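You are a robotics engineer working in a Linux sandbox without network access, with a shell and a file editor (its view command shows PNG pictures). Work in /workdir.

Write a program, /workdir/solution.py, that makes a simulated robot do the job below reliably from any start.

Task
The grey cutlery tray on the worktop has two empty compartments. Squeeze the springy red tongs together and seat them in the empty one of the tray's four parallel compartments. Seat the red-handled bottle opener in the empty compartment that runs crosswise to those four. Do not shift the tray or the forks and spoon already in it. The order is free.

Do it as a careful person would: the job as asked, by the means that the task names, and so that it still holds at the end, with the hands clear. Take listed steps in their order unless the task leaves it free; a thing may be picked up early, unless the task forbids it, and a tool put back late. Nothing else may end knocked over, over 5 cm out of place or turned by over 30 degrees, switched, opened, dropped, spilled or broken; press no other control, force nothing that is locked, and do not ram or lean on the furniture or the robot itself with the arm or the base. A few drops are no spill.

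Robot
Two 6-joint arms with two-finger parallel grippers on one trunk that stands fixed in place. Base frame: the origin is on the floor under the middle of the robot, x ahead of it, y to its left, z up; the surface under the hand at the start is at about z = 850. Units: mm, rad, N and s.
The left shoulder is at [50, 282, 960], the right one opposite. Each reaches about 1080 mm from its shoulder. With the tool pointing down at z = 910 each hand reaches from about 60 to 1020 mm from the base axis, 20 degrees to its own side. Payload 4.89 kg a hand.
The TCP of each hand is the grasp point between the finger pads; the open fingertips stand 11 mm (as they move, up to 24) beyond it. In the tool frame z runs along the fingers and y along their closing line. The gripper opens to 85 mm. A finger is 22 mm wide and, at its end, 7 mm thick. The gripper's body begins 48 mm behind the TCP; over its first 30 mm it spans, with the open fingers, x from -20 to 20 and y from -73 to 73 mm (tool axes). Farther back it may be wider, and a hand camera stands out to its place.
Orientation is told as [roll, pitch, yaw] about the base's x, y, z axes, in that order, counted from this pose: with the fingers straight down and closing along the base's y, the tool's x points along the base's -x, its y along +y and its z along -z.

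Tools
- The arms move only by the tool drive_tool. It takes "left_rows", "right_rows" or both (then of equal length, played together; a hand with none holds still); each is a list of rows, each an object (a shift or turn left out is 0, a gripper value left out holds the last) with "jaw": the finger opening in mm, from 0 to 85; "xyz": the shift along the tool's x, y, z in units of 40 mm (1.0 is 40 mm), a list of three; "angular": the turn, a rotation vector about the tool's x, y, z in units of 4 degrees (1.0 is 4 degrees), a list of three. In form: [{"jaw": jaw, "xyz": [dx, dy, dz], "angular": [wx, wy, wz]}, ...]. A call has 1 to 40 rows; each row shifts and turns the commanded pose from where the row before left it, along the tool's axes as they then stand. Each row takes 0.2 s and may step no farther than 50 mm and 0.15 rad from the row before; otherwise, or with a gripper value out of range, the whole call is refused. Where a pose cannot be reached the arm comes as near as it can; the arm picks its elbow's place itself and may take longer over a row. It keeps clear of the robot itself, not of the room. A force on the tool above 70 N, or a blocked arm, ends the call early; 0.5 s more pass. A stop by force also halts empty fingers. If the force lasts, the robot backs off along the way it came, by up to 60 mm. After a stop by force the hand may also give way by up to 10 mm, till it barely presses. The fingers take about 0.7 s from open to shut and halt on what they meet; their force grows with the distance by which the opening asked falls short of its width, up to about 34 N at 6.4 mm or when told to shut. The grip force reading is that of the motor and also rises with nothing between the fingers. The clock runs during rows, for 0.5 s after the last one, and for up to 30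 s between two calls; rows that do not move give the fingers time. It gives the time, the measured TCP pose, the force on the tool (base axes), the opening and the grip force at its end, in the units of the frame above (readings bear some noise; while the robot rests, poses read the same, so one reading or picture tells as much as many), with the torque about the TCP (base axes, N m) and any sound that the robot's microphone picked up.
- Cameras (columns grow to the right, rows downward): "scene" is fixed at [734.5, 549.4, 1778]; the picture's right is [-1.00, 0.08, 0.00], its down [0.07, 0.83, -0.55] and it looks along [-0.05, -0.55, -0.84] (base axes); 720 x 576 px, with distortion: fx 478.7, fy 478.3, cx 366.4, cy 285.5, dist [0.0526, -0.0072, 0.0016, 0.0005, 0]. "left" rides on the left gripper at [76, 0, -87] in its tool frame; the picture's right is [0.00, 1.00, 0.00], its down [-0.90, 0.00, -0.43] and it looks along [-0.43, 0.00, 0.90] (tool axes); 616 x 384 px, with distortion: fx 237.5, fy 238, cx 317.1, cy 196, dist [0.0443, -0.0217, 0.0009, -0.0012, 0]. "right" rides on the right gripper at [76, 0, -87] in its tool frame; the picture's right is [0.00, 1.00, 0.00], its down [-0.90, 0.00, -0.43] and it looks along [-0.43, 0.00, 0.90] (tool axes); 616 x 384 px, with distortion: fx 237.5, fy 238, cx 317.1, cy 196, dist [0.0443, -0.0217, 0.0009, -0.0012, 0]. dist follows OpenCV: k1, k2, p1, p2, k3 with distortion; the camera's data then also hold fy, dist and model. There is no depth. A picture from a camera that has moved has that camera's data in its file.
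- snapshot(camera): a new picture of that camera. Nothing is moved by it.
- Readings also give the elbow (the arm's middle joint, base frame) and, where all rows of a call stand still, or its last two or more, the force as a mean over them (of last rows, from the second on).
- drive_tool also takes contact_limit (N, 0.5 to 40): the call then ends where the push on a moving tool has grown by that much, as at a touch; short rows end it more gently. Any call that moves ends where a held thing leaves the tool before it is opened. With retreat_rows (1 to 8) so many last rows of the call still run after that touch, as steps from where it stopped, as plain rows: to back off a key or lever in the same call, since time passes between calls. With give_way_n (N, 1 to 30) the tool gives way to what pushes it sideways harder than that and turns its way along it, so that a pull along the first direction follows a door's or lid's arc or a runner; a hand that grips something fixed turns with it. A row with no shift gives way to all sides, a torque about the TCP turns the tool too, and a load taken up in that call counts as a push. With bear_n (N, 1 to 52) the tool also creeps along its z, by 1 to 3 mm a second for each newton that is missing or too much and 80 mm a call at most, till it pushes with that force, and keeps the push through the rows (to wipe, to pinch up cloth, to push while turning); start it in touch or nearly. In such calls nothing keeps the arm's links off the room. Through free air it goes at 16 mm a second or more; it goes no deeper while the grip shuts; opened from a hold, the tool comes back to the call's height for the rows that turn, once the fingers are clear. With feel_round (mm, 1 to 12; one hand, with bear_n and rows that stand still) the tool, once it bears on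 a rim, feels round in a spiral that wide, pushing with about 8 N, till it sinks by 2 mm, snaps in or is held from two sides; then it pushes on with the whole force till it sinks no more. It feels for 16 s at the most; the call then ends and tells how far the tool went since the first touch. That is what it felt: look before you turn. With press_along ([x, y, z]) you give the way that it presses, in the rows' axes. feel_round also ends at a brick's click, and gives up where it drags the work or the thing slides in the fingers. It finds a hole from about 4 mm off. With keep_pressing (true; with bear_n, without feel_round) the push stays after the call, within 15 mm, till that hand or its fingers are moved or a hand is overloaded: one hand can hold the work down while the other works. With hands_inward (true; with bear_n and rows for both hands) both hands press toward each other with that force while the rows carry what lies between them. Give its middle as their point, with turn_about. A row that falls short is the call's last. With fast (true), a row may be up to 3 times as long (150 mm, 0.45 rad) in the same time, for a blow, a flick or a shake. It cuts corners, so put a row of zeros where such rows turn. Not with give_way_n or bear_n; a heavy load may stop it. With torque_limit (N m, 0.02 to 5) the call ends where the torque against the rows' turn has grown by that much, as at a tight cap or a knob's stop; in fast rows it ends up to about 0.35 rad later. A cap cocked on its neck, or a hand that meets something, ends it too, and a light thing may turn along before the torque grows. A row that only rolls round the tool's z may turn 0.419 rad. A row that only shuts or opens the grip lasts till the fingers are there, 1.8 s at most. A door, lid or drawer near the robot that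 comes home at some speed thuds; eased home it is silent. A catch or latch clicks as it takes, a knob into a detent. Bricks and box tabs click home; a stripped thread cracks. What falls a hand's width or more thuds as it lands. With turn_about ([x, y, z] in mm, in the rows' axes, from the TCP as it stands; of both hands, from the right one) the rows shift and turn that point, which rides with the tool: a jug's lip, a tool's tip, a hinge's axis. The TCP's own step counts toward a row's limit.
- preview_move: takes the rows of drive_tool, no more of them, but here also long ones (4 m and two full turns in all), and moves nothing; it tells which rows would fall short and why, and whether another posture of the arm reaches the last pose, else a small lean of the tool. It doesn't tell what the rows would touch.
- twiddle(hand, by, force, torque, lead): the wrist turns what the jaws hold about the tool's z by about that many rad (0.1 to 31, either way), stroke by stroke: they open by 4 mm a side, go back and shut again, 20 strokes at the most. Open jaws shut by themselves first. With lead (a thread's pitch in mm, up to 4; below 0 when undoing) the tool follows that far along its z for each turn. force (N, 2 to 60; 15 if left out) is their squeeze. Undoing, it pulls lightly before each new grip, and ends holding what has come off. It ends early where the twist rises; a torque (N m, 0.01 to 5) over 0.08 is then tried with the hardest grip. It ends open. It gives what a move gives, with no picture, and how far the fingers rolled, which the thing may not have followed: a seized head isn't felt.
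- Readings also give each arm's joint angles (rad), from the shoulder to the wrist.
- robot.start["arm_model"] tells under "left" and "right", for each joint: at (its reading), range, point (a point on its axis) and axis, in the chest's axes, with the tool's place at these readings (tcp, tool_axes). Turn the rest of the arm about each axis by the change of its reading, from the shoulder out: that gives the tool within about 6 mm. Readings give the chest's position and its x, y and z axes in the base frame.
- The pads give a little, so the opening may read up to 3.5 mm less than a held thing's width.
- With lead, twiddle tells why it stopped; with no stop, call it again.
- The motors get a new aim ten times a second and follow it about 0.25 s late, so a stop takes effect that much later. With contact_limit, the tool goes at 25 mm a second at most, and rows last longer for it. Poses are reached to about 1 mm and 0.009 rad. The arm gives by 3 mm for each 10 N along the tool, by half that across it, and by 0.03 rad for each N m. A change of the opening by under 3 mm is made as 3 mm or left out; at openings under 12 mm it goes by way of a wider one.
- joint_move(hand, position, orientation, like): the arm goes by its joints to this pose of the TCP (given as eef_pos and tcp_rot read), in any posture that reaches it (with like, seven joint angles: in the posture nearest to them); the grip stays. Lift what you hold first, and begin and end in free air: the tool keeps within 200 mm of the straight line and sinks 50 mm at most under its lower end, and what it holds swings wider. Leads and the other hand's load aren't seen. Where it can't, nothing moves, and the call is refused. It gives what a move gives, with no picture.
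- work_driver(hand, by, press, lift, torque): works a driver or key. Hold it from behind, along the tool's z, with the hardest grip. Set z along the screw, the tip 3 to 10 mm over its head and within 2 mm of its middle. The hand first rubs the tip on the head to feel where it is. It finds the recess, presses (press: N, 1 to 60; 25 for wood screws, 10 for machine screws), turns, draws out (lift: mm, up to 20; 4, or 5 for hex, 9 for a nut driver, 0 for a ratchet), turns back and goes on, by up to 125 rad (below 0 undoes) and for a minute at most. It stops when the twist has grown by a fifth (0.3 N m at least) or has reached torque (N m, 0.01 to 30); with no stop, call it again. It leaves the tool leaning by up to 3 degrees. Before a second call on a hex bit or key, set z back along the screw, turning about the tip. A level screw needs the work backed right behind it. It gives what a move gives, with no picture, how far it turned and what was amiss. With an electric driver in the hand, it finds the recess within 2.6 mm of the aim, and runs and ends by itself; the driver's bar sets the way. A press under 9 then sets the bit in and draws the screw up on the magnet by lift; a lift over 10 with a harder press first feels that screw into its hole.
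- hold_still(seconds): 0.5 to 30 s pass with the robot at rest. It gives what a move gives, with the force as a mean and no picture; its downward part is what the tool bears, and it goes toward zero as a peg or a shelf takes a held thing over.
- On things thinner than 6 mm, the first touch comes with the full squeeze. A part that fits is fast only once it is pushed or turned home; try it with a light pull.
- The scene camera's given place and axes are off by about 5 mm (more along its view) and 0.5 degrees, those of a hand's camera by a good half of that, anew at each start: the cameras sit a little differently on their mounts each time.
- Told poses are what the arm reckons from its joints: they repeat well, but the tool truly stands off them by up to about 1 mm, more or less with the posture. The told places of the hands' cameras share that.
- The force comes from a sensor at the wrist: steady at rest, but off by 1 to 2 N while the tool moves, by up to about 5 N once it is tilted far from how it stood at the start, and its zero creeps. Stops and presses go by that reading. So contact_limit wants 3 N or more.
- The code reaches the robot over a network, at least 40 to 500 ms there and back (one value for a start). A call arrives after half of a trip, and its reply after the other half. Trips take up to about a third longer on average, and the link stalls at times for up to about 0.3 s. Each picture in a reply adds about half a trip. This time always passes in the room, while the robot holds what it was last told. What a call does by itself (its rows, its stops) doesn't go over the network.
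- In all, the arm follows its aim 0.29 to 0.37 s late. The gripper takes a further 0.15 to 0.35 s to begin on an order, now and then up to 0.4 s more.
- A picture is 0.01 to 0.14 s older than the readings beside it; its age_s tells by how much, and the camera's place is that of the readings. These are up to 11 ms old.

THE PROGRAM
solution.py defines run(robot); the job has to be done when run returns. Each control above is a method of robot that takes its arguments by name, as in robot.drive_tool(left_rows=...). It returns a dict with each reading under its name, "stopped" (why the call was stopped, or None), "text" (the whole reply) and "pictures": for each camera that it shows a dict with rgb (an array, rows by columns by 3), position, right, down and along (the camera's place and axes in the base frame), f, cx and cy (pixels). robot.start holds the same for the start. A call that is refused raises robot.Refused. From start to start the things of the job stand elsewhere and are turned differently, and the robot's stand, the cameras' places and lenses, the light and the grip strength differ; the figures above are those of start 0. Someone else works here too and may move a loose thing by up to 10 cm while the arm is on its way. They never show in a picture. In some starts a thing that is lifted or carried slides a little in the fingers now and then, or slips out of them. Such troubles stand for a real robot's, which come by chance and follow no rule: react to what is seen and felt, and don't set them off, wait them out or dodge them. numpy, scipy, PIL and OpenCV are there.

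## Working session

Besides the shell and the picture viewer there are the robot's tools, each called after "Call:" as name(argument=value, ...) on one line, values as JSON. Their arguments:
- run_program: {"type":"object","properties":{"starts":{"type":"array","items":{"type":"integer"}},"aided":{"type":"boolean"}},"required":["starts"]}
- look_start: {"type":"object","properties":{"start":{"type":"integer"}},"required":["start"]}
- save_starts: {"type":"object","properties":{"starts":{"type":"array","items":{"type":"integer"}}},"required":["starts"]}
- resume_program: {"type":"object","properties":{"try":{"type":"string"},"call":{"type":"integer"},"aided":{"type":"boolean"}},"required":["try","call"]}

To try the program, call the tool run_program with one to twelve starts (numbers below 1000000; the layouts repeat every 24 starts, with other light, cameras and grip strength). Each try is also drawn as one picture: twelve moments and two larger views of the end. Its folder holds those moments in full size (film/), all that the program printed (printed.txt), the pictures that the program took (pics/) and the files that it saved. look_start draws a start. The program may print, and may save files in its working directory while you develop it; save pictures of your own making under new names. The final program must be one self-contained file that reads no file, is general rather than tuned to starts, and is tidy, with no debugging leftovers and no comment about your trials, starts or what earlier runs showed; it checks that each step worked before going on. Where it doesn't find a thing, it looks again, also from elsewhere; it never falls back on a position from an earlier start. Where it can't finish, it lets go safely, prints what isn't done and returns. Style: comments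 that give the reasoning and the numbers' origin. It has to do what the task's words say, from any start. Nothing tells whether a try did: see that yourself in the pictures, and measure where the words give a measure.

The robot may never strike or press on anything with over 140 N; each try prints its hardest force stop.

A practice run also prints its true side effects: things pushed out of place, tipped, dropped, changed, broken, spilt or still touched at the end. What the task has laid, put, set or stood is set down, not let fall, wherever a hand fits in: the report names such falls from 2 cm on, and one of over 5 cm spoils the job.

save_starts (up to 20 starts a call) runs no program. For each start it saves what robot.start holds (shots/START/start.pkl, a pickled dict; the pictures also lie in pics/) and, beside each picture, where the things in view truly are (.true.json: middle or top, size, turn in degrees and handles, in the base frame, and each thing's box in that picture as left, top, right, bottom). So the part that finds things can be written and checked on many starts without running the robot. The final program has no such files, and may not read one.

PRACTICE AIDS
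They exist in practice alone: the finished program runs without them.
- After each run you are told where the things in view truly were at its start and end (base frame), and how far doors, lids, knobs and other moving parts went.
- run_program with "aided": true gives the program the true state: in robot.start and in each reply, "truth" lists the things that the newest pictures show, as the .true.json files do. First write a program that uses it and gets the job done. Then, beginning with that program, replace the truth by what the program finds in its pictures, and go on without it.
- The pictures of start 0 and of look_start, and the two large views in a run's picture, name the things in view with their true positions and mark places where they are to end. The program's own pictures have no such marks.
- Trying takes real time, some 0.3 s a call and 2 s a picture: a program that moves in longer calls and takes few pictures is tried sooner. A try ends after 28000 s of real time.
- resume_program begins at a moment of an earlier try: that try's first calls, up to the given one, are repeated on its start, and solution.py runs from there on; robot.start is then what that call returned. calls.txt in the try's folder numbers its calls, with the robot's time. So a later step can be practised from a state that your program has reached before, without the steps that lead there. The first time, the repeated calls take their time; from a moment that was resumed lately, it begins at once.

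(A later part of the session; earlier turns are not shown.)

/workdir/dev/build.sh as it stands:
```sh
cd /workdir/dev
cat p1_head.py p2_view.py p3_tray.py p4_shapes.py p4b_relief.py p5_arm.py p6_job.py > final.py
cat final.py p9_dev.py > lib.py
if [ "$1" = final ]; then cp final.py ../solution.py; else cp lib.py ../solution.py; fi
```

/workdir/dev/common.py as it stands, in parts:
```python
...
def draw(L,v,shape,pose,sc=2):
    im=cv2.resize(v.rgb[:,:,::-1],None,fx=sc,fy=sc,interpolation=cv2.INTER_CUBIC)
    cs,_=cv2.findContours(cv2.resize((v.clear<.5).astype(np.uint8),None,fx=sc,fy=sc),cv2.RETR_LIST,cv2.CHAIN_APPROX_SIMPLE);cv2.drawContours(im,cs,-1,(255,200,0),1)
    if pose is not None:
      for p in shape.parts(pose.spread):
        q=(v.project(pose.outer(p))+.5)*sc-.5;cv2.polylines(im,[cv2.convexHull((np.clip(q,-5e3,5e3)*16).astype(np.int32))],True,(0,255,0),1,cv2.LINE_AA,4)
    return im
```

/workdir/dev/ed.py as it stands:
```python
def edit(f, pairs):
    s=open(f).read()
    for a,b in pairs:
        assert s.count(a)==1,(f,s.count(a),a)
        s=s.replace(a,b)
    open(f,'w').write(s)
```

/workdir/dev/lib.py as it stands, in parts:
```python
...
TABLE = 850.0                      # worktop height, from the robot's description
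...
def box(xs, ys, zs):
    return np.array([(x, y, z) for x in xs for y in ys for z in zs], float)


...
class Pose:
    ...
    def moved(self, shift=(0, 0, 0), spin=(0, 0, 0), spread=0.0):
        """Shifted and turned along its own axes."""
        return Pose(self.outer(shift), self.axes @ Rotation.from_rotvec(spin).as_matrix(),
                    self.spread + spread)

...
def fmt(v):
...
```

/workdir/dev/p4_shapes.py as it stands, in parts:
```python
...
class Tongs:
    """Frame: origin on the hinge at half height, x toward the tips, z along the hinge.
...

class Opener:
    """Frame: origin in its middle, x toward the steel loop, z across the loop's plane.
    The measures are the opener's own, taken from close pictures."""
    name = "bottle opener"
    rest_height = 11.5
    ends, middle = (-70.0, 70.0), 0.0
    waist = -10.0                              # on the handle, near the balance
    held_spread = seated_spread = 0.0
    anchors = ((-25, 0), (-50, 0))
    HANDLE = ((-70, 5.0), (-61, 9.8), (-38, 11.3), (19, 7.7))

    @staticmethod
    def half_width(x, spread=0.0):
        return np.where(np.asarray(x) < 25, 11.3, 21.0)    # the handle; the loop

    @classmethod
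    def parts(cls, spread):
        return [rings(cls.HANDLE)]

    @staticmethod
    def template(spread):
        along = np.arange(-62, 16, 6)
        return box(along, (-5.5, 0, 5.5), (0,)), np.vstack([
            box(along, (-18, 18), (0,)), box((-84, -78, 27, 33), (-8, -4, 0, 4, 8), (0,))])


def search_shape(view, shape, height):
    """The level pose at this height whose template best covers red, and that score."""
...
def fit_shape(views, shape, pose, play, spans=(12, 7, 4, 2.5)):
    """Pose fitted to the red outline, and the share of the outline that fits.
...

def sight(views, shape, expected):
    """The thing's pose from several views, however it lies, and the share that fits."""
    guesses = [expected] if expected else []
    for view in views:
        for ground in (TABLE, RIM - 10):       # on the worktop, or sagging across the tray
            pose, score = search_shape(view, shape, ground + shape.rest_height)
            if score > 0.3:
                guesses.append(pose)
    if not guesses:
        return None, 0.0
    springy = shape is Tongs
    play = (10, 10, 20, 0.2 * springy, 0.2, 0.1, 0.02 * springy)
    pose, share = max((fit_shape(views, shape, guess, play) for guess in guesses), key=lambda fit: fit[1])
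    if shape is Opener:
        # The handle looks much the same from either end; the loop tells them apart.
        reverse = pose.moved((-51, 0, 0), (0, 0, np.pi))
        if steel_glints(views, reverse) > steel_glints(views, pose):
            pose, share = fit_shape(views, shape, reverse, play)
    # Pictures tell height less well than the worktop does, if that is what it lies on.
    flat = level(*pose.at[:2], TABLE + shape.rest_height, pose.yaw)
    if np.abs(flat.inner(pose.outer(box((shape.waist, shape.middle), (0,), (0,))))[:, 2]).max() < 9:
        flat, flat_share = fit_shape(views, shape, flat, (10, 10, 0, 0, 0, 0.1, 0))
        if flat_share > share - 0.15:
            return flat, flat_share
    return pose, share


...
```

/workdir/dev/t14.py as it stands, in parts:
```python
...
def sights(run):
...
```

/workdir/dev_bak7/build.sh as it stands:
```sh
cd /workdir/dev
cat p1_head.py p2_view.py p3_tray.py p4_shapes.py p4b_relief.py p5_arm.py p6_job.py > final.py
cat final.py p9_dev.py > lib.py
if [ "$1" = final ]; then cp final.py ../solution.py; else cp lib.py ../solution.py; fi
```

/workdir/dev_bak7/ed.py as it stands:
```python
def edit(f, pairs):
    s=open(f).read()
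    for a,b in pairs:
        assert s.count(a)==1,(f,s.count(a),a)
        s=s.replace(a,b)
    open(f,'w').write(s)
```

Call:
run_program(starts=[172,173,174,175,176,177,178,179,180,181,182,183], aided=false)

```text
start 172: the program ran to its end; ended at 304 s after 106 calls; force stops 0; side effects: none; picture: runs/049_start172/film.png
truly, at the start (base frame, mm): tongs middle [566.0, -392.0, 865.0], turned -55.0 degrees; cutlery tray top [738.0, -79.0, 854.0], turned -8.0 degrees; bottle opener middle [639.0, 488.0, 862.0], turned -7.0 degrees; cutlery tray top [662.0, 105.0, 854.0], turned -8.0 degrees; fork middle [521.0, -59.0, 865.0], turned 82.0 degrees; fork middle [615.0, -79.0, 865.0], turned 82.0 degrees; fork middle [552.0, -41.0, 865.0], turned 82.0 degrees; fork middle [592.0, -39.0, 865.0], turned 82.0 degrees; cutlery tray middle [642.0, -31.0, 875.0], turned -8.0 degrees; spoon middle [668.0, -80.0, 863.0], turned 84.0 degrees; tumbler middle [765.0, -290.0, 896.0], turned -90.0 degrees; cereal bowl middle [810.0, 320.0, 884.0], turned -90.0 degrees; mug middle [775.0, -460.0, 897.0], turned -110.0 degrees
truly, at the end (base frame, mm): tongs middle [747.0, -80.0, 869.0], turned -101.0 degrees; cutlery tray top [738.0, -79.0, 854.0], turned -8.0 degrees; bottle opener middle [659.0, 107.0, 865.0], turned 170.0 degrees; cutlery tray top [662.0, 105.0, 854.0], turned -8.0 degrees; mug middle [775.0, -460.0, 897.0], turned -110.0 degrees; sponge middle [780.0, 480.0, 866.0]; mug middle [780.0, -640.0, 897.0], turned -75.0 degrees; tumbler middle [765.0, -290.0, 896.0], turned -90.0 degrees; cereal bowl middle [810.0, 320.0, 884.0], turned -90.0 degrees
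truly, parts that move: toaster cancel button slides from 0 (shut) to 2 (open) mm: -0 at the start, -0 to -0 on the way, -0 at the end; top right drawer slides from 0 (shut) to 400 (open) mm: 0 at the start, 0 to 0 on the way, 0 at the end; toaster browning dial turns from 0 (shut) to 250 (open) degrees: 100 at the start, 100 to 100 on the way, 100 at the end; toaster lever slides from 0 (shut) to 76 (open) mm: -0 at the start, -0 to -0 on the way, -0 at the end
Looking again: the bottle opener no longer lay where seen.
tongs: seated
bottle opener: seated

start 173: the program ran to its end; ended at 226 s after 85 calls; force stops 0; side effects: none; picture: runs/049_start173/film.png
truly, at the start (base frame, mm): tongs middle [545.0, -383.0, 865.0], turned -84.0 degrees; cutlery tray top [606.0, 60.0, 854.0], turned 85.0 degrees; bottle opener middle [548.0, 397.0, 862.0], turned -124.0 degrees; cutlery tray top [427.0, -27.0, 854.0], turned 85.0 degrees; fork middle [599.0, -159.0, 865.0], turned 175.0 degrees; fork middle [579.0, -129.0, 865.0], turned 175.0 degrees; fork middle [575.0, -88.0, 865.0], turned 175.0 degrees; fork middle [613.0, -63.0, 865.0], turned 175.0 degrees; cutlery tray middle [564.0, -39.0, 875.0], turned 85.0 degrees; spoon middle [612.0, -10.0, 863.0], turned 177.0 degrees; tumbler middle [715.0, -340.0, 896.0], turned -90.0 degrees; toaster cancel button middle [825.0, -340.0, 888.0], slid to -0.0 (shut 0.0, open 2.0); cereal bowl middle [760.0, 270.0, 884.0], turned -90.0 degrees; toaster browning dial middle [822.0, -400.0, 888.0], turned to 100.0 degrees (shut 0.0, open 250.0); mug middle [725.0, -510.0, 897.0], turned -110.0 degrees; sponge middle [730.0, 430.0, 866.0]
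truly, at the end (base frame, mm): tongs middle [608.0, 71.0, 869.0], turned -9.0 degrees; cutlery tray top [607.0, 60.0, 854.0], turned 85.0 degrees; bottle opener middle [427.0, -28.0, 866.0], turned -95.0 degrees; cutlery tray top [427.0, -26.0, 854.0], turned 85.0 degrees; mug middle [725.0, -510.0, 897.0], turned -110.0 degrees; tumbler middle [715.0, -340.0, 896.0], turned -90.0 degrees; sponge middle [730.0, 430.0, 866.0]; slice of bread middle [709.0, 660.0, 863.0]; mug middle [730.0, -690.0, 897.0], turned -75.0 degrees; side plate middle [710.0, 660.0, 860.0], turned -90.0 degrees; fork middle [599.0, -159.0, 865.0], turned 175.0 degrees; toaster browning dial middle [822.0, -400.0, 888.0], turned to 100.0 degrees (shut 0.0, open 250.0); cereal bowl middle [760.0, 270.0, 884.0], turned -90.0 degrees; toaster cancel button middle [825.0, -340.0, 888.0], slid to -0.0 (shut 0.0, open 2.0); fork middle [580.0, -129.0, 865.0], turned 175.0 degrees
truly, parts that move: toaster cancel button slides from 0 (shut) to 2 (open) mm: -0 at the start, -0 to -0 on the way, -0 at the end; toaster browning dial turns from 0 (shut) to 250 (open) degrees: 100 at the start, 100 to 100 on the way, 100 at the end; toaster lever slides from 0 (shut) to 76 (open) mm: -0 at the start, -0 to -0 on the way, -0 at the end; top left drawer slides from 0 (shut) to 400 (open) mm: 0 at the start, 0 to 0 on the way, 0 at the end
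tongs: seated
bottle opener: seated

start 174: the program ran to its end; ended at 612 s after 210 calls; force stops 0; side effects: none; picture: runs/049_start174/film.png
truly, at the start (base frame, mm): tongs middle [530.0, -352.0, 865.0], turned -154.0 degrees; cutlery tray top [677.0, -172.0, 854.0], turned -90.0 degrees; bottle opener middle [573.0, 358.0, 862.0], turned -88.0 degrees; cutlery tray top [848.0, -70.0, 854.0], turned -90.0 degrees; cereal bowl middle [760.0, 220.0, 884.0], turned -90.0 degrees; sponge middle [730.0, 380.0, 866.0]; fork middle [665.0, 46.0, 865.0], turned 0.0 degrees; dish brush middle [885.0, 240.0, 870.0], turned -87.0 degrees; fork middle [687.0, 18.0, 865.0], turned 0.0 degrees; tumbler middle [715.0, -390.0, 896.0], turned -90.0 degrees; fork middle [695.0, -22.0, 865.0], turned 0.0 degrees; sink plug middle [860.0, 430.0, 863.0], turned -90.0 degrees; spoon middle [665.0, -103.0, 863.0], turned 2.0 degrees; fork middle [659.0, -50.0, 865.0], turned 0.0 degrees; cutlery tray middle [710.0, -70.0, 875.0], turned -90.0 degrees; toaster cancel button middle [825.0, -390.0, 888.0], slid to -0.0 (shut 0.0, open 2.0)
truly, at the end (base frame, mm): tongs middle [614.0, -151.0, 890.0], turned 176.0 degrees; cutlery tray top [674.0, -169.0, 854.0], turned -91.0 degrees; bottle opener middle [847.0, -71.0, 866.0], turned -91.0 degrees; cutlery tray top [847.0, -70.0, 854.0], turned -91.0 degrees; tumbler middle [715.0, -390.0, 896.0], turned -90.0 degrees; mug middle [725.0, -560.0, 897.0], turned -110.0 degrees; sponge middle [730.0, 380.0, 866.0]; slice of bread middle [709.0, 610.0, 863.0]; side plate middle [710.0, 610.0, 860.0], turned -90.0 degrees; toaster browning dial middle [821.0, -450.0, 888.0], turned to 100.0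 degrees (shut 0.0, open 250.0); toaster cancel button middle [825.0, -390.0, 888.0], slid to -0.0 (shut 0.0, open 2.0); mug middle [730.0, -740.0, 897.0], turned -75.0 degrees; cereal bowl middle [760.0, 220.0, 884.0], turned -90.0 degrees
truly, parts that move: toaster cancel button slides from 0 (shut) to 2 (open) mm: -0 at the start, -0 to -0 on the way, -0 at the end; toaster browning dial turns from 0 (shut) to 250 (open) degrees: 100 at the start, 100 to 100 on the way, 100 at the end; toaster lever slides from 0 (shut) to 76 (open) mm: -0 at the start, -0 to -0 on the way, -0 at the end; kettle lid turns from 0 (shut) to 82 (open) degrees: -0 at the start, -0 to -0 on the way, -0 at the end; kettle switch turns from 0 (shut) to 14 (open) degrees: 0 at the start, 0 to 0 on the way, 0 at the end; dial turns from 0 (shut) to 355 (open) degrees: 0 at the start, 0 to 0 on the way, 0 at the end
Looking again: the tongs no longer lay where seen.
Looking again: the tongs tipped in the fingers.
Looking again: the right arm was stopped: stopped in row 11 (right hand): the held thing left the tool; the commanded pose is now the measured one.
Looking again: the tongs no longer lay where seen.
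tongs: NOT seated
bottle opener: seated

start 175: the program ran to its end; ended at 282 s after 107 calls; force stops 0; side effects: none; picture: runs/049_start175/film.png
truly, at the start (base frame, mm): tongs middle [537.0, -334.0, 865.0], turned 98.0 degrees; cutlery tray top [665.0, -141.0, 854.0], turned -90.0 degrees; bottle opener middle [458.0, 384.0, 862.0], turned -72.0 degrees; cutlery tray top [836.0, -40.0, 854.0], turned -90.0 degrees; fork middle [653.0, 77.0, 865.0], turned 0.0 degrees; tumbler middle [715.0, -340.0, 896.0], turned -90.0 degrees; cereal bowl middle [760.0, 270.0, 884.0], turned -90.0 degrees; fork middle [675.0, 49.0, 865.0], turned 0.0 degrees; spoon middle [653.0, -72.0, 863.0], turned 2.0 degrees; fork middle [647.0, -19.0, 865.0], turned 0.0 degrees; fork middle [683.0, 9.0, 865.0], turned 0.0 degrees; cutlery tray middle [698.0, -39.0, 875.0], turned -90.0 degrees; sponge middle [730.0, 430.0, 866.0]; mug middle [725.0, -510.0, 897.0], turned -110.0 degrees; toaster cancel button middle [825.0, -340.0, 888.0], slid to -0.0 (shut 0.0, open 2.0); toaster browning dial middle [821.0, -400.0, 888.0], turned to 100.0 degrees (shut 0.0, open 250.0)
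truly, at the end (base frame, mm): tongs middle [665.0, -149.0, 869.0], turned 177.0 degrees; cutlery tray top [665.0, -140.0, 854.0], turned -90.0 degrees; bottle opener middle [835.0, -40.0, 866.0], turned -90.0 degrees; cutlery tray top [836.0, -39.0, 854.0], turned -90.0 degrees; mug middle [725.0, -510.0, 897.0], turned -110.0 degrees; sponge middle [730.0, 430.0, 866.0]; tumbler middle [715.0, -340.0, 896.0], turned -90.0 degrees; slice of bread middle [709.0, 660.0, 863.0]; side plate middle [710.0, 660.0, 860.0], turned -90.0 degrees; toaster browning dial middle [821.0, -400.0, 888.0], turned to 100.0 degrees (shut 0.0, open 250.0); cereal bowl middle [760.0, 270.0, 884.0], turned -90.0 degrees; toaster cancel button middle [825.0, -340.0, 888.0], slid to -0.0 (shut 0.0, open 2.0)
truly, parts that move: toaster cancel button slides from 0 (shut) to 2 (open) mm: -0 at the start, -0 to -0 on the way, -0 at the end; toaster browning dial turns from 0 (shut) to 250 (open) degrees: 100 at the start, 100 to 100 on the way, 100 at the end; toaster lever slides from 0 (shut) to 76 (open) mm: -0 at the start, -0 to -0 on the way, -0 at the end; top right drawer slides from 0 (shut) to 400 (open) mm: 0 at the start, 0 to 0 on the way, 0 at the end; top left drawer slides from 0 (shut) to 400 (open) mm: 0 at the start, 0 to 0 on the way, 0 at the end; dial turns from 0 (shut) to 355 (open) degrees: 0 at the start, 0 to 0 on the way, 0 at the end
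Looking again: the tongs no longer lay where seen.
tongs: seated
bottle opener: seated

start 176: the program ran to its end; ended at 337 s after 116 calls; force stops 0; side effects: none; picture: runs/049_start176/film.png
truly, at the start (base frame, mm): tongs middle [526.0, -398.0, 865.0], turned -92.0 degrees; cutlery tray top [793.0, 43.0, 854.0], turned 98.0 degrees; bottle opener middle [507.0, 190.0, 862.0], turned 60.0 degrees; cutlery tray top [638.0, -83.0, 854.0], turned 98.0 degrees; tumbler middle [765.0, -340.0, 896.0], turned -90.0 degrees; cereal bowl middle [810.0, 270.0, 884.0], turned -90.0 degrees; spoon middle [815.0, -24.0, 863.0], turned -170.0 degrees; cutlery tray middle [775.0, -63.0, 875.0], turned 98.0 degrees; fork middle [811.0, -147.0, 865.0], turned -172.0 degrees; fork middle [797.0, -108.0, 865.0], turned -172.0 degrees; fork middle [836.0, -171.0, 865.0], turned -172.0 degrees
truly, at the end (base frame, mm): tongs middle [792.0, 52.0, 869.0], turned 5.0 degrees; cutlery tray top [794.0, 43.0, 854.0], turned 98.0 degrees; bottle opener middle [640.0, -81.0, 866.0], turned 99.0 degrees; cutlery tray top [639.0, -83.0, 854.0], turned 98.0 degrees; mug middle [775.0, -510.0, 897.0], turned -110.0 degrees; tumbler middle [765.0, -340.0, 896.0], turned -90.0 degrees; sponge middle [780.0, 430.0, 866.0]; slice of bread middle [759.0, 660.0, 863.0]; mug middle [780.0, -690.0, 897.0], turned -75.0 degrees; side plate middle [760.0, 660.0, 860.0], turned -90.0 degrees
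truly, parts that move: toaster cancel button slides from 0 (shut) to 2 (open) mm: -0 at the start, -0 to -0 on the way, -0 at the end; toaster lever slides from 0 (shut) to 76 (open) mm: -0 at the start, -0 to -0 on the way, -0 at the end; toaster browning dial turns from 0 (shut) to 250 (open) degrees: 100 at the start, 100 to 100 on the way, 100 at the end; top right drawer slides from 0 (shut) to 400 (open) mm: 0 at the start, 0 to 0 on the way, 0 at the end
Looking again: the tongs tipped in the fingers.
tongs: seated
bottle opener: seated

start 177: the program ran to its end; ended at 223 s after 86 calls; force stops 0; side effects: none; picture: runs/049_start177/film.png
truly, at the start (base frame, mm): tongs middle [490.0, -371.0, 865.0], turned 47.0 degrees; cutlery tray top [627.0, -72.0, 854.0], turned -90.0 degrees; bottle opener middle [484.0, 263.0, 862.0], turned -160.0 degrees; cutlery tray top [798.0, 30.0, 854.0], turned -90.0 degrees; fork middle [615.0, 146.0, 865.0], turned 0.0 degrees; fork middle [637.0, 118.0, 865.0], turned 0.0 degrees; fork middle [609.0, 50.0, 865.0], turned 0.0 degrees; fork middle [645.0, 78.0, 865.0], turned 0.0 degrees; tumbler middle [665.0, -290.0, 896.0], turned -90.0 degrees; cutlery tray middle [660.0, 30.0, 875.0], turned -90.0 degrees; spoon middle [615.0, -3.0, 863.0], turned 2.0 degrees; cereal bowl middle [710.0, 320.0, 884.0], turned -90.0 degrees; mug middle [675.0, -460.0, 897.0], turned -110.0 degrees; toaster cancel button middle [775.0, -290.0, 888.0], slid to -0.0 (shut 0.0, open 2.0); toaster browning dial middle [771.0, -350.0, 888.0], turned to 100.0 degrees (shut 0.0, open 250.0); toaster lever middle [881.0, -320.0, 976.0], slid to -0.0 (shut 0.0, open 76.0)
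truly, at the end (base frame, mm): tongs middle [627.0, -83.0, 869.0], turned 176.0 degrees; cutlery tray top [627.0, -72.0, 854.0], turned -90.0 degrees; bottle opener middle [797.0, 29.0, 866.0], turned -89.0 degrees; cutlery tray top [798.0, 30.0, 854.0], turned -90.0 degrees; mug middle [675.0, -460.0, 897.0], turned -110.0 degrees; sponge middle [680.0, 480.0, 866.0]; mug middle [680.0, -640.0, 897.0], turned -75.0 degrees; tumbler middle [665.0, -290.0, 896.0], turned -90.0 degrees; cereal bowl middle [710.0, 320.0, 884.0], turned -90.0 degrees; toaster browning dial middle [771.0, -350.0, 888.0], turned to 100.0 degrees (shut 0.0, open 250.0); slice of bread middle [659.0, 710.0, 863.0]; side plate middle [660.0, 710.0, 860.0], turned -90.0 degrees; toaster cancel button middle [775.0, -290.0, 888.0], slid to -0.0 (shut 0.0, open 2.0); sink plug middle [810.0, 530.0, 863.0], turned -90.0 degrees; kettle switch middle [813.0, -628.0, 888.0], turned to 0.0 degrees (shut 0.0, open 14.0); fork middle [615.0, 146.0, 865.0], turned 0.0 degrees
truly, parts that move: toaster cancel button slides from 0 (shut) to 2 (open) mm: -0 at the start, -0 to -0 on the way, -0 at the end; toaster browning dial turns from 0 (shut) to 250 (open) degrees: 100 at the start, 100 to 100 on the way, 100 at the end; toaster lever slides from 0 (shut) to 76 (open) mm: -0 at the start, -0 to -0 on the way, -0 at the end; kettle switch turns from 0 (shut) to 14 (open) degrees: 0 at the start, 0 to 0 on the way, 0 at the end; dial turns from 0 (shut) to 355 (open) degrees: 0 at the start, 0 to 0 on the way, 0 at the end; spray bottle trigger turns from 0 (shut) to 20 (open) degrees: -0 at the start, -0 to -0 on the way, -0 at the end
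tongs: seated
bottle opener: seated

start 178: the program ran to its end; ended at 229 s after 87 calls; force stops 0; side effects: none; picture: runs/049_start178/film.png
truly, at the start (base frame, mm): tongs middle [541.0, -527.0, 865.0], turned 136.0 degrees; cutlery tray top [727.0, -172.0, 854.0], turned -90.0 degrees; bottle opener middle [541.0, 202.0, 862.0], turned 112.0 degrees; cutlery tray top [898.0, -70.0, 854.0], turned -90.0 degrees; fork middle [715.0, 46.0, 865.0], turned 0.0 degrees; fork middle [709.0, -50.0, 865.0], turned 0.0 degrees; fork middle [737.0, 18.0, 865.0], turned 0.0 degrees; tumbler middle [765.0, -390.0, 896.0], turned -90.0 degrees; fork middle [745.0, -22.0, 865.0], turned 0.0 degrees; cutlery tray middle [760.0, -70.0, 875.0], turned -90.0 degrees; spoon middle [715.0, -103.0, 863.0], turned 2.0 degrees; cereal bowl middle [810.0, 220.0, 884.0], turned -90.0 degrees; mug middle [775.0, -560.0, 897.0], turned -110.0 degrees
truly, at the end (base frame, mm): tongs middle [727.0, -183.0, 869.0], turned 176.0 degrees; cutlery tray top [728.0, -172.0, 854.0], turned -90.0 degrees; bottle opener middle [899.0, -70.0, 866.0], turned 90.0 degrees; cutlery tray top [899.0, -70.0, 854.0], turned -90.0 degrees; tumbler middle [765.0, -390.0, 896.0], turned -90.0 degrees; mug middle [775.0, -560.0, 897.0], turned -110.0 degrees; sponge middle [780.0, 380.0, 866.0]; slice of bread middle [759.0, 610.0, 863.0]; side plate middle [760.0, 610.0, 860.0], turned -90.0 degrees
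truly, parts that move: toaster browning dial turns from 0 (shut) to 250 (open) degrees: 100 at the start, 100 to 100 on the way, 100 at the end; toaster cancel button slides from 0 (shut) to 2 (open) mm: -0 at the start, -0 to -0 on the way, -0 at the end; kettle switch turns from 0 (shut) to 14 (open) degrees: 0 at the start, 0 to 0 on the way, 0 at the end; toaster lever slides from 0 (shut) to 76 (open) mm: -0 at the start, -0 to -0 on the way, -0 at the end; kettle lid turns from 0 (shut) to 82 (open) degrees: -0 at the start, -0 to -0 on the way, -0 at the end; top right drawer slides from 0 (shut) to 400 (open) mm: 0 at the start, 0 to 0 on the way, 0 at the end; dial turns from 0 (shut) to 355 (open) degrees: 0 at the start, 0 to 0 on the way, 0 at the end
tongs: seated
bottle opener: seated

start 179: the program ran to its end; ended at 346 s after 124 calls; force stops 0; side effects: none; picture: runs/049_start179/film.png
truly, at the start (base frame, mm): tongs middle [556.0, -428.0, 865.0], turned -96.0 degrees; cutlery tray top [590.0, 67.0, 854.0], turned 105.0 degrees; bottle opener middle [524.0, 459.0, 862.0], turned -16.0 degrees; cutlery tray top [450.0, -75.0, 854.0], turned 105.0 degrees; fork middle [628.0, -119.0, 865.0], turned -165.0 degrees; fork middle [611.0, -83.0, 865.0], turned -165.0 degrees; fork middle [657.0, -141.0, 865.0], turned -165.0 degrees; cutlery tray middle [584.0, -40.0, 875.0], turned 105.0 degrees; cereal bowl middle [710.0, 270.0, 884.0], turned -90.0 degrees; fork middle [638.0, -46.0, 865.0], turned -165.0 degrees; spoon middle [619.0, 3.0, 863.0], turned -163.0 degrees; tumbler middle [665.0, -340.0, 896.0], turned -90.0 degrees; sponge middle [680.0, 430.0, 866.0]; toaster cancel button middle [775.0, -340.0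, 888.0], slid to -0.0 (shut 0.0, open 2.0); dish brush middle [835.0, 290.0, 870.0], turned -87.0 degrees; toaster browning dial middle [772.0, -400.0, 888.0], turned to 100.0 degrees (shut 0.0, open 250.0)
truly, at the end (base frame, mm): tongs middle [587.0, 76.0, 869.0], turned 11.0 degrees; cutlery tray top [589.0, 67.0, 854.0], turned 105.0 degrees; bottle opener middle [447.0, -74.0, 866.0], turned 105.0 degrees; cutlery tray top [449.0, -75.0, 854.0], turned 105.0 degrees; mug middle [675.0, -510.0, 897.0], turned -110.0 degrees; sponge middle [680.0, 430.0, 866.0]; tumbler middle [665.0, -340.0, 896.0], turned -90.0 degrees; mug middle [680.0, -690.0, 897.0], turned -75.0 degrees; slice of bread middle [659.0, 660.0, 863.0]; side plate middle [660.0, 660.0, 860.0], turned -90.0 degrees; toaster browning dial middle [772.0, -400.0, 888.0], turned to 100.0 degrees (shut 0.0, open 250.0); cereal bowl middle [710.0, 270.0, 884.0], turned -90.0 degrees; toaster cancel button middle [775.0, -340.0, 888.0], slid to -0.0 (shut 0.0, open 2.0); sink plug middle [810.0, 480.0, 863.0], turned -90.0 degrees; toaster lever middle [881.0, -370.0, 976.0], slid to -0.0 (shut 0.0, open 76.0); fork middle [656.0, -141.0, 865.0], turned -165.0 degrees
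truly, parts that move: toaster cancel button slides from 0 (shut) to 2 (open) mm: -0 at the start, -0 to -0 on the way, -0 at the end; toaster browning dial turns from 0 (shut) to 250 (open) degrees: 100 at the start, 100 to 100 on the way, 100 at the end; toaster lever slides from 0 (shut) to 76 (open) mm: -0 at the start, -0 to -0 on the way, -0 at the end
Looking again: the left arm was stopped: stopped in row 3 (left hand): the held thing left the tool; the commanded pose is now the measured one.
Looking again: the left arm was stopped: stopped in row 5 (left hand): the held thing left the tool; the commanded pose is now the measured one.
tongs: seated
bottle opener: seated

start 180: the program ran to its end; ended at 289 s after 111 calls; force stops 0; side effects: none; picture: runs/049_start180/film.png
truly, at the start (base frame, mm): tongs middle [463.0, -437.0, 865.0], turned -113.0 degrees; cutlery tray top [737.0, -108.0, 854.0], turned 8.0 degrees; bottle opener middle [520.0, 226.0, 862.0], turned -37.0 degrees; cutlery tray top [612.0, 48.0, 854.0], turned 8.0 degrees; tumbler middle [715.0, -390.0, 896.0], turned -90.0 degrees; cereal bowl middle [760.0, 220.0, 884.0], turned -90.0 degrees; toaster cancel button middle [825.0, -390.0, 888.0], slid to -0.0 (shut 0.0, open 2.0); toaster browning dial middle [821.0, -450.0, 888.0], turned to 100.0 degrees (shut 0.0, open 250.0); sponge middle [730.0, 380.0, 866.0]; mug middle [725.0, -560.0, 897.0], turned -110.0 degrees; toaster lever middle [931.0, -420.0, 976.0], slid to -0.0 (shut 0.0, open 76.0); dish brush middle [885.0, 240.0, 870.0], turned -87.0 degrees; toaster middle [962.0, -420.0, 945.0], turned -90.0 degrees; fork middle [618.0, -142.0, 865.0], turned 98.0 degrees; spoon middle [670.0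, -129.0, 863.0], turned 100.0 degrees; cutlery tray middle [631.0, -89.0, 875.0], turned 8.0 degrees
truly, at the end (base frame, mm): tongs middle [745.0, -107.0, 869.0], turned -85.0 degrees; cutlery tray top [736.0, -108.0, 854.0], turned 8.0 degrees; bottle opener middle [611.0, 47.0, 866.0], turned -172.0 degrees; cutlery tray top [612.0, 48.0, 854.0], turned 8.0 degrees; tumbler middle [715.0, -390.0, 896.0], turned -90.0 degrees; mug middle [725.0, -560.0, 897.0], turned -110.0 degrees; sponge middle [730.0, 380.0, 866.0]; side plate middle [710.0, 610.0, 860.0], turned -90.0 degrees; toaster browning dial middle [821.0, -450.0, 888.0], turned to 100.0 degrees (shut 0.0, open 250.0); toaster cancel button middle [825.0, -390.0, 888.0], slid to -0.0 (shut 0.0, open 2.0); mug middle [730.0, -740.0, 897.0], turned -75.0 degrees; fork middle [522.0, -149.0, 865.0], turned 98.0 degrees; cereal bowl middle [760.0, 220.0, 884.0], turned -90.0 degrees
truly, parts that move: toaster cancel button slides from 0 (shut) to 2 (open) mm: -0 at the start, -0 to -0 on the way, -0 at the end; toaster browning dial turns from 0 (shut) to 250 (open) degrees: 100 at the start, 100 to 100 on the way, 100 at the end; toaster lever slides from 0 (shut) to 76 (open) mm: -0 at the start, -0 to -0 on the way, -0 at the end
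Looking again: the bottle opener no longer lay where seen.
tongs: seated
bottle opener: seated

start 181: the program ran to its end; ended at 270 s after 105 calls; force stops 0; side effects: none; picture: runs/049_start181/film.png
truly, at the start (base frame, mm): tongs middle [514.0, -355.0, 865.0], turned 150.0 degrees; cutlery tray top [550.0, -194.0, 854.0], turned -88.0 degrees; bottle opener middle [574.0, 288.0, 862.0], turned 10.0 degrees; cutlery tray top [717.0, -85.0, 854.0], turned -88.0 degrees; fork middle [529.0, 23.0, 865.0], turned 2.0 degrees; fork middle [552.0, -4.0, 865.0], turned 2.0 degrees; fork middle [562.0, -44.0, 865.0], turned 2.0 degrees; fork middle [527.0, -73.0, 865.0], turned 2.0 degrees; cutlery tray middle [579.0, -91.0, 875.0], turned -88.0 degrees; tumbler middle [715.0, -390.0, 896.0], turned -90.0 degrees; cereal bowl middle [760.0, 220.0, 884.0], turned -90.0 degrees; spoon middle [535.0, -126.0, 863.0], turned 4.0 degrees; toaster cancel button middle [825.0, -390.0, 888.0], slid to -0.0 (shut 0.0, open 2.0); toaster browning dial middle [821.0, -450.0, 888.0], turned to 100.0 degrees (shut 0.0, open 250.0); mug middle [725.0, -560.0, 897.0], turned -110.0 degrees; toaster lever middle [931.0, -420.0, 976.0], slid to -0.0 (shut 0.0, open 76.0)
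truly, at the end (base frame, mm): tongs middle [551.0, -205.0, 869.0], turned 179.0 degrees; cutlery tray top [550.0, -194.0, 854.0], turned -88.0 degrees; bottle opener middle [717.0, -82.0, 866.0], turned 93.0 degrees; cutlery tray top [717.0, -86.0, 854.0], turned -88.0 degrees; tumbler middle [715.0, -390.0, 896.0], turned -90.0 degrees; mug middle [725.0, -560.0, 897.0], turned -110.0 degrees; sponge middle [730.0, 380.0, 866.0]; slice of bread middle [709.0, 610.0, 863.0]; side plate middle [710.0, 610.0, 860.0], turned -90.0 degrees; toaster browning dial middle [821.0, -450.0, 888.0], turned to 100.0 degrees (shut 0.0, open 250.0); toaster cancel button middle [825.0, -390.0, 888.0], slid to -0.0 (shut 0.0, open 2.0); mug middle [730.0, -740.0, 897.0], turned -75.0 degrees; spoon middle [535.0, -126.0, 863.0], turned 4.0 degrees; cereal bowl middle [760.0, 220.0, 884.0], turned -90.0 degrees
truly, parts that move: toaster cancel button slides from 0 (shut) to 2 (open) mm: -0 at the start, -0 to -0 on the way, -0 at the end; toaster browning dial turns from 0 (shut) to 250 (open) degrees: 100 at the start, 100 to 100 on the way, 100 at the end; toaster lever slides from 0 (shut) to 76 (open) mm: -0 at the start, -0 to -0 on the way, -0 at the end
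Looking again: the tongs no longer lay where seen.
tongs: seated
bottle opener: seated

start 182: the program ran to its end; ended at 230 s after 84 calls; force stops 0; side effects: none; picture: runs/049_start182/film.png
truly, at the start (base frame, mm): tongs middle [608.0, -295.0, 865.0], turned -77.0 degrees; cutlery tray top [727.0, -72.0, 854.0], turned -90.0 degrees; bottle opener middle [532.0, 364.0, 862.0], turned -180.0 degrees; cutlery tray top [898.0, 30.0, 854.0], turned -90.0 degrees; tumbler middle [765.0, -290.0, 896.0], turned -90.0 degrees; mug middle [775.0, -460.0, 897.0], turned -110.0 degrees; fork middle [715.0, 146.0, 865.0], turned 0.0 degrees; toaster cancel button middle [875.0, -290.0, 888.0], slid to -0.0 (shut 0.0, open 2.0); spoon middle [715.0, -3.0, 863.0], turned 2.0 degrees; toaster browning dial middle [871.0, -350.0, 888.0], turned to 100.0 degrees (shut 0.0, open 250.0); fork middle [737.0, 118.0, 865.0], turned 0.0 degrees; fork middle [709.0, 50.0, 865.0], turned 0.0 degrees; cereal bowl middle [810.0, 320.0, 884.0], turned -90.0 degrees; cutlery tray middle [760.0, 30.0, 875.0], turned -90.0 degrees; fork middle [745.0, 78.0, 865.0], turned 0.0 degrees
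truly, at the end (base frame, mm): tongs middle [727.0, -61.0, 869.0], turned -1.0 degrees; cutlery tray top [728.0, -72.0, 854.0], turned -90.0 degrees; bottle opener middle [899.0, 55.0, 866.0], turned -90.0 degrees; cutlery tray top [899.0, 30.0, 854.0], turned -90.0 degrees; mug middle [775.0, -460.0, 897.0], turned -110.0 degrees; sponge middle [780.0, 480.0, 866.0]; mug middle [780.0, -640.0, 897.0], turned -75.0 degrees; tumbler middle [765.0, -290.0, 896.0], turned -90.0 degrees; cereal bowl middle [810.0, 320.0, 884.0], turned -90.0 degrees
truly, parts that move: toaster cancel button slides from 0 (shut) to 2 (open) mm: -0 at the start, -0 to -0 on the way, -0 at the end; toaster browning dial turns from 0 (shut) to 250 (open) degrees: 100 at the start, 100 to 100 on the way, 100 at the end; toaster lever slides from 0 (shut) to 76 (open) mm: -0 at the start, -0 to -0 on the way, -0 at the end; top right drawer slides from 0 (shut) to 400 (open) mm: 0 at the start, 0 to 0 on the way, 0 at the end; top left drawer slides from 0 (shut) to 400 (open) mm: 0 at the start, 0 to 0 on the way, 0 at the end; dial turns from 0 (shut) to 355 (open) degrees: 0 at the start, 0 to 0 on the way, 0 at the end
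tongs: seated
bottle opener: seated

start 183: the program ran to its end; ended at 217 s after 84 calls; force stops 0; side effects: none; picture: runs/049_start183/film.png
truly, at the start (base frame, mm): tongs middle [594.0, -315.0, 865.0], turned -99.0 degrees; cutlery tray top [677.0, -122.0, 854.0], turned -90.0 degrees; bottle opener middle [560.0, 363.0, 862.0], turned 170.0 degrees; cutlery tray top [848.0, -20.0, 854.0], turned -90.0 degrees; fork middle [665.0, 96.0, 865.0], turned 0.0 degrees; fork middle [687.0, 68.0, 865.0], turned 0.0 degrees; tumbler middle [715.0, -340.0, 896.0], turned -90.0 degrees; cereal bowl middle [760.0, 270.0, 884.0], turned -90.0 degrees; spoon middle [665.0, -53.0, 863.0], turned 2.0 degrees; fork middle [659.0, 0.0, 865.0], turned 0.0 degrees; fork middle [695.0, 28.0, 865.0], turned 0.0 degrees; cutlery tray middle [710.0, -20.0, 875.0], turned -90.0 degrees; sponge middle [730.0, 430.0, 866.0]; toaster cancel button middle [825.0, -340.0, 888.0], slid to -0.0 (shut 0.0, open 2.0); toaster browning dial middle [821.0, -400.0, 888.0], turned to 100.0 degrees (shut 0.0, open 250.0); mug middle [725.0, -510.0, 897.0], turned -110.0 degrees
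truly, at the end (base frame, mm): tongs middle [678.0, -131.0, 869.0], turned 177.0 degrees; cutlery tray top [678.0, -122.0, 854.0], turned -90.0 degrees; bottle opener middle [848.0, -18.0, 866.0], turned -89.0 degrees; cutlery tray top [849.0, -20.0, 854.0], turned -90.0 degrees; mug middle [725.0, -510.0, 897.0], turned -110.0 degrees; sponge middle [730.0, 430.0, 866.0]; tumbler middle [715.0, -340.0, 896.0], turned -90.0 degrees; slice of bread middle [709.0, 660.0, 863.0]; mug middle [730.0, -690.0, 897.0], turned -75.0 degrees; side plate middle [710.0, 660.0, 860.0], turned -90.0 degrees; toaster browning dial middle [821.0, -400.0, 888.0], turned to 100.0 degrees (shut 0.0, open 250.0); cereal bowl middle [760.0, 270.0, 884.0], turned -90.0 degrees; toaster cancel button middle [825.0, -340.0, 888.0], slid to -0.0 (shut 0.0, open 2.0)
truly, parts that move: toaster cancel button slides from 0 (shut) to 2 (open) mm: -0 at the start, -0 to -0 on the way, -0 at the end; toaster browning dial turns from 0 (shut) to 250 (open) degrees: 100 at the start, 100 to 100 on the way, 100 at the end; toaster lever slides from 0 (shut) to 76 (open) mm: -0 at the start, -0 to -0 on the way, -0 at the end; dial turns from 0 (shut) to 355 (open) degrees: 0 at the start, 0 to 0 on the way, 0 at the end
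tongs: seated
bottle opener: seated
```

```bash
cd /workdir/dev; grep -h " tray 1 " ../runs/049_*/notes.txt | awk '$7<1000{printf "%s@%d ",$6,$7}'; echo; sed -n '/TROUBLE.*tipped/,$p' ../runs/049_start174/notes.txt | cut -c1-150 | grep -v -E " (jaw|tray 3|confirm)" | head -30
```

```text
0.98@968 0.90@967 0.93@967 0.98@967 0.85@971 0.96@982 0.95@972 0.97@987 0.98@968 0.92@982 1.00@967 
42 t118 TROUBLE check_hold the tongs tipped in the fingers
44 t120 held -2.00 74.50 0.87 
46 t124 held -1.00 74.50 0.87 
48 t127 held -2.00 74.50 0.87 
51 t154 stop 5 [460.0 -372.7 945.0] stopped in row 38 (right hand): the forc [0.8 -0.5 -0.3]
54 t166 lay_down 
62 t183 sight ton [593.8 -306.9 865.0][0.0 0.0 -154.4] 0.95 
62 t183 plan right 98.00 0 [92.7 0.0 17.3][180.0 -17.2 0.0] 54 lift 1020.00 1020.00 room 52.05 [102.0 93.0 869.0][0.0 0.0 -90.0]s-0.033
70 t212 held 0.25 2.00 0.99 
72 t216 held -6.75 12.00 0.99 
73 t219 stop None [669.5 -170.3 1054.5] stopped in row 11 (right hand): the held [0.7 0.0 2.0]
73 t219 TROUBLE put_in_tray the right arm was stopped: stopped in row 11 (right hand): the held th
74 t219 held -2.00 74.50 0.70 
75 t223 TROUBLE check_hold the tongs slipped out
75 t223 lay_down 
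82 t239 sight ton [752.0 -156.3 872.6][3.5 -12.3 -173.1]s-0.002 0.95 
88 t255 sight ton [751.7 -156.0 874.9][3.3 -11.7 -173.1]s-0.002 0.93 
88 t255 plan right 148.00 -1 [154.2 -17.8 19.5][-162.3 -14.5 168.7] 17 lift 1020.00 1020.00 room 6.27 None
95 t281 stop None [601.7 -156.0 1020.6] stopped in row 5 (right hand): the held  [0.5 -1.5 0.4]
95 t281 lay_down 
103 t299 sight ton [1029.8 -236.3 898.0][-20.7 -5.5 -48.9]s0.009 0.28 
109 t317 sight ton [1023.4 -245.5 900.7][2.5 -9.7 15.9]s-0.002 0.38 
115 t334 sight ton [579.1 -147.1 948.9][27.5 28.1 -4.9]s-0.106 0.52 
121 t350 sight ton [1085.8 -226.6 877.2][35.7 11.4 -51.5]s0.098 0.25 
127 t368 sight ton [739.7 -165.3 868.1][13.7 -8.4 165.7]s0.026 0.64 
133 t384 sight ton [744.2 -160.9 875.2][-85.0 -17.4 175.9]s-0.033 0.54 
141 t409 survey left [709.0 -67.9] -90.83 3 579.02 [1.8 0.2 4.1] [-0.006 -0.144 -0.043]
147 t424 sight ton [668.6 -199.1 869.7][23.8 14.8 -134.3]s0.000 0.34 
154 t444 sight ton [740.3 -148.0 856.4][59.8 -1.3 135.3]s0.010 0.60 
160 t460 sight ton [749.2 -160.4 877.3][-62.8 -19.4 175.7]s-0.118 0.64 
```

```bash
cd /workdir/runs/049_start174/pics; python3 - <<'E'
import cv2,numpy as np,glob
fs=sorted(glob.glob("*_right.png"))+sorted(glob.glob("*_left.png"))
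last=sorted(glob.glob("[0-9]*t.png"))[-3:]
print(last)
cv2.imwrite("/workdir/dev/m0.png",np.hstack([cv2.imread(f)[0:330,108:508] for f in last]))
E
```

```text
['247_right.png', '249_right.png', '251_right.png']
```

View /workdir/dev/m0.png

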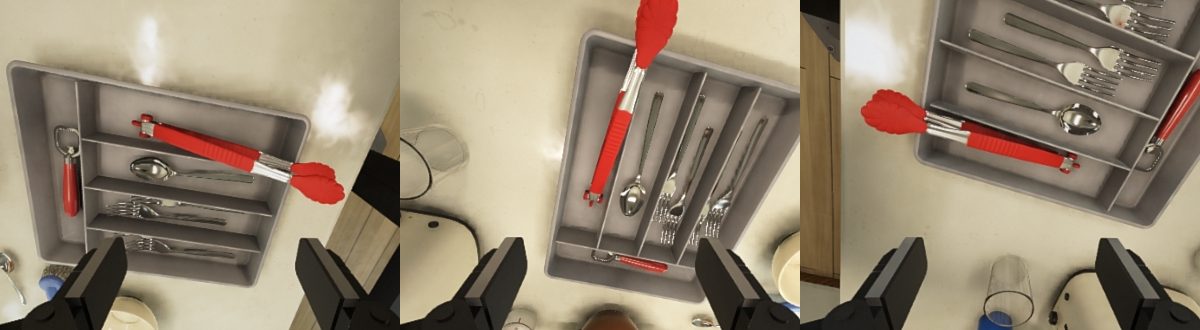

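```bash
cd /workdir/dev; rm -rf ../dev_bak8; cp -r ../dev ../dev_bak8; cat t14.py | head -30; cat common.py | head -30
```

```text
from common import *
import sys,glob,lib as L
def sights(run):
    log=pickle.load(open(f'/workdir/runs/{run}/log.pkl','rb'))
    pics=sorted(glob.glob(f'/workdir/runs/{run}/pics/*.png'))[3:]
    snaps=[e[1] for e in log if e[0]=='call' and e[2]=='snapshot'];tray=None
    for e in log:
        if e[0]=='note' and 'tray' in e[3]:tray=L.Pose(*e[3]['tray'])
        if e[0]=='note' and e[2]=='sight':
            k=snaps.index(e[1]);n=e[3]
            yield e[1],[picview(L,p,85,n['mount']) for p in pics[k-2:k+1]],(L.Tongs if n['shape']=='tongs' else L.Opener),n['pose'] and L.Pose(*n['pose']),tray,n['truth']
def relief_image(views,sh,pose,tray):
    r=L.Relief(views,sh,pose,tray);im=np.zeros((384,616,3),np.uint8)
    p=r.points[np.argsort(r.points[:,2])];q=pose.inner(p)
    col=cv2.applyColorMap(np.clip((p[:,2]-850)*2.1,0,255).astype(np.uint8)[:,None],cv2.COLORMAP_JET)[:,0]
    for (x,y,_),c in zip(q,col):cv2.circle(im,(int(308-y),int(192-x+sh.middle)),1,c.tolist(),-1)
    for part in sh.parts(pose.spread):cv2.polylines(im,[cv2.convexHull(np.c_[308-part[:,1],192-part[:,0]+sh.middle].astype(np.int32))],True,(255,255,255))
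    return im
if __name__=='__main__':
    ims=[]
    for a in sys.argv[1:]:
        run,ns=a.split(':');ns=[int(x) for x in ns.split(',')]
        for n,views,sh,pose,tray,T in sights(run):
            if n in ns: ims+=[draw(L,v,sh,pose,1) for v in views[::2]]+[relief_image(views,sh,pose,tray)]
    cv2.imwrite('m0.png',tile(ims,3))
import pickle,json,numpy as np,cv2,time
from scipy.spatial.transform import Rotation
from t4 import truth
from tile import tile
np.set_printoptions(precision=2,suppress=True,linewidth=200)
R0=np.diag([-1.,1,-1])
def start_views(L,s):
    d=pickle.load(open(f'/workdir/shots/{s}/start.pkl','rb'));V={}
    for h in('left','right'):
        tool=L.Pose(np.array(d[h+'_eef_pos']),Rotation.from_euler('xyz',d[h+'_tcp_rot']).as_matrix()@R0)
        V[h]=L.View(d['pictures'][h],None,tool,d[h+'_grip_width']);V[h].rgb=d['pictures'][h]['rgb']
    V['scene']=L.View(d['pictures']['scene']);V['scene'].rgb=d['pictures']['scene']['rgb']
    return V
def tool_from_pic(L,p):
    A=np.array([p['right'],p['down'],p['along']]);M=np.array([[0,1,0],[-.9027,0,-.4304],[-.4304,0,.9027]])
    R=A.T@M;return L.Pose(np.array(p['position'])-R@[76,0,-87.3],R)
def picview(L,path,opening=85,mount=None):
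    p=json.load(open(path[:-4]+'.json'));p['rgb']=cv2.imread(path)[:,:,::-1].copy()
    v=L.View(p,mount,tool_from_pic(L,p),opening);v.rgb=p['rgb'];v.tool=tool_from_pic(L,p);return v
STARTS=list(range(26))+[48,49]
def true_pose(L,t):
    p=L.level(*t['centre'],np.radians(t['yaw']))
    return p.moved((-126.5,-16.5,0)) if t['name']=='tongs' else p
def draw(L,v,shape,pose,sc=2):
    im=cv2.resize(v.rgb[:,:,::-1],None,fx=sc,fy=sc,interpolation=cv2.INTER_CUBIC)
    cs,_=cv2.findContours(cv2.resize((v.clear<.5).astype(np.uint8),None,fx=sc,fy=sc),cv2.RETR_LIST,cv2.CHAIN_APPROX_SIMPLE);cv2.drawContours(im,cs,-1,(255,200,0),1)
    if pose is not None:
      for p in shape.parts(pose.spread):
        q=(v.project(pose.outer(p))+.5)*sc-.5;cv2.polylines(im,[cv2.convexHull((np.clip(q,-5e3,5e3)*16).astype(np.int32))],True,(0,255,0),1,cv2.LINE_AA,4)
    return im
```

```bash
cd /workdir/dev; python3 - <<'E'
from ed import edit
edit('p4_shapes.py',[
('''class Opener:
''','''class UpperArm:
    """What shows from above of tongs that lie on their side, one arm over the other."""
    anchors = ((90, 0), (235, 0))

    @staticmethod
    def template(spread):
        red, steel = np.r_[22:158:7, 212:256:5], np.r_[172:200:4, 270, 276]
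        return box(red, (-3, 3), (0,)), np.vstack([box(red, (-24, 24), (0,)), box(steel, (-3, 3), (0,))])


class Opener:
'''),
('''def sight(views, shape, expected):''','''def fit_tongs_on_side(views):
    """Fits of the tongs lying on their side, on the worktop or up on the tray."""
    for view, height in product(views, TABLE + np.array([35, 55, 75])):
        top, score = search_shape(view, UpperArm, height)
        if score > 0.3:
            # Rolled about the waist, where the upper arm is 19 above the middle.
            guess = top.moved((Tongs.waist, 0, -19), (np.pi / 2, 0, 0)).moved(spin=(0, 0, 0.1))
            yield fit_shape(views, Tongs, guess.moved((-Tongs.waist, 0, 0)), (10, 20, 10, 0.3, 0.1, 0.2, 0.02))


def sight(views, shape, expected):'''),
('''    if not guesses:
        return None, 0.0
    springy = shape is Tongs
    play = (10, 10, 20, 0.2 * springy, 0.2, 0.1, 0.02 * springy)
    pose, share = max((fit_shape(views, shape, guess, play) for guess in guesses), key=lambda fit: fit[1])
''','''    springy = shape is Tongs
    play = (10, 10, 20, 0.2 * springy, 0.2, 0.1, 0.02 * springy)
    fits = [fit_shape(views, shape, guess, play) for guess in guesses]
    if springy and all(share < 0.8 for _, share in fits):
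        fits += fit_tongs_on_side(views)
    pose, share = max(fits, key=lambda fit: fit[1], default=(None, 0.0))
    if pose is None:
        return pose, share
'''),
])
E
sh build.sh final
cat > t40.py <<'E'
from t14 import *
ims=[]
for a in sys.argv[1:]:
    run,n0=a.split(':')
    for n,views,sh,pose,tray,T in sights(run):
        if n>=int(n0) and sh is L.Tongs:
            t=time.time();p,s=L.sight(views,sh,None)
            print(run,n,L.fmt((p,s)),f"{time.time()-t:.1f}s",T.get('tongs',{}).get('tilt'))
            if s>.6 and len(ims)<3: ims+=[draw(L,v,sh,p,1)[:330,108:508] for v in views]
cv2.imwrite('m0.png',np.hstack(ims[:3]))
E
python3 t40.py 049_start174:100; grep -H -E "sight ton.* (8[0-9]|9[0-9]|10[0-9])$" ../runs/*/notes.txt | awk '{print $1,$NF}' | head -8
```

```text
049_start174 103 [739.0 -161.2 864.4][90.9 -18.5 175.4]s0.001 0.87 8.0s None
049_start174 109 [739.9 -164.0 865.4][89.8 -18.2 174.7]s0.000 0.97 6.2s None
049_start174 115 [737.5 -162.4 860.6][89.9 -19.4 175.1]s-0.006 0.84 7.3s None
049_start174 121 [738.9 -160.8 864.2][90.9 -18.6 175.4]s-0.001 0.85 7.4s None
049_start174 127 [741.2 -160.8 867.5][90.4 -25.9 175.5]s-0.133 0.92 6.4s None
049_start174 133 [738.8 -160.6 863.4][91.0 -18.7 175.5]s0.001 0.86 8.4s None
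049_start174 147 [739.2 -164.3 862.0][94.3 -18.1 176.5]s0.004 0.58 8.8s None
049_start174 154 [739.3 -162.0 865.0][0.0 0.0 136.0] 0.77 3.1s None
049_start174 160 [737.3 -162.2 860.5][91.0 -19.2 175.1]s0.000 0.81 8.7s None
049_start174 172 [738.9 -160.8 863.8][91.0 -18.7 175.4]s-0.000 0.86 7.6s None
049_start174 209 [739.9 -160.9 863.4][91.0 -18.6 175.4]s-0.000 0.86 7.4s None
../runs/023_start15/notes.txt:32 90
../runs/023_start15/notes.txt:38 90
../runs/023_start15/notes.txt:44 90
../runs/023_start15/notes.txt:50 90
../runs/023_start15/notes.txt:56 90
../runs/023_start15/notes.txt:62 90
../runs/023_start15/notes.txt:68 90
../runs/023_start15/notes.txt:82 90
```

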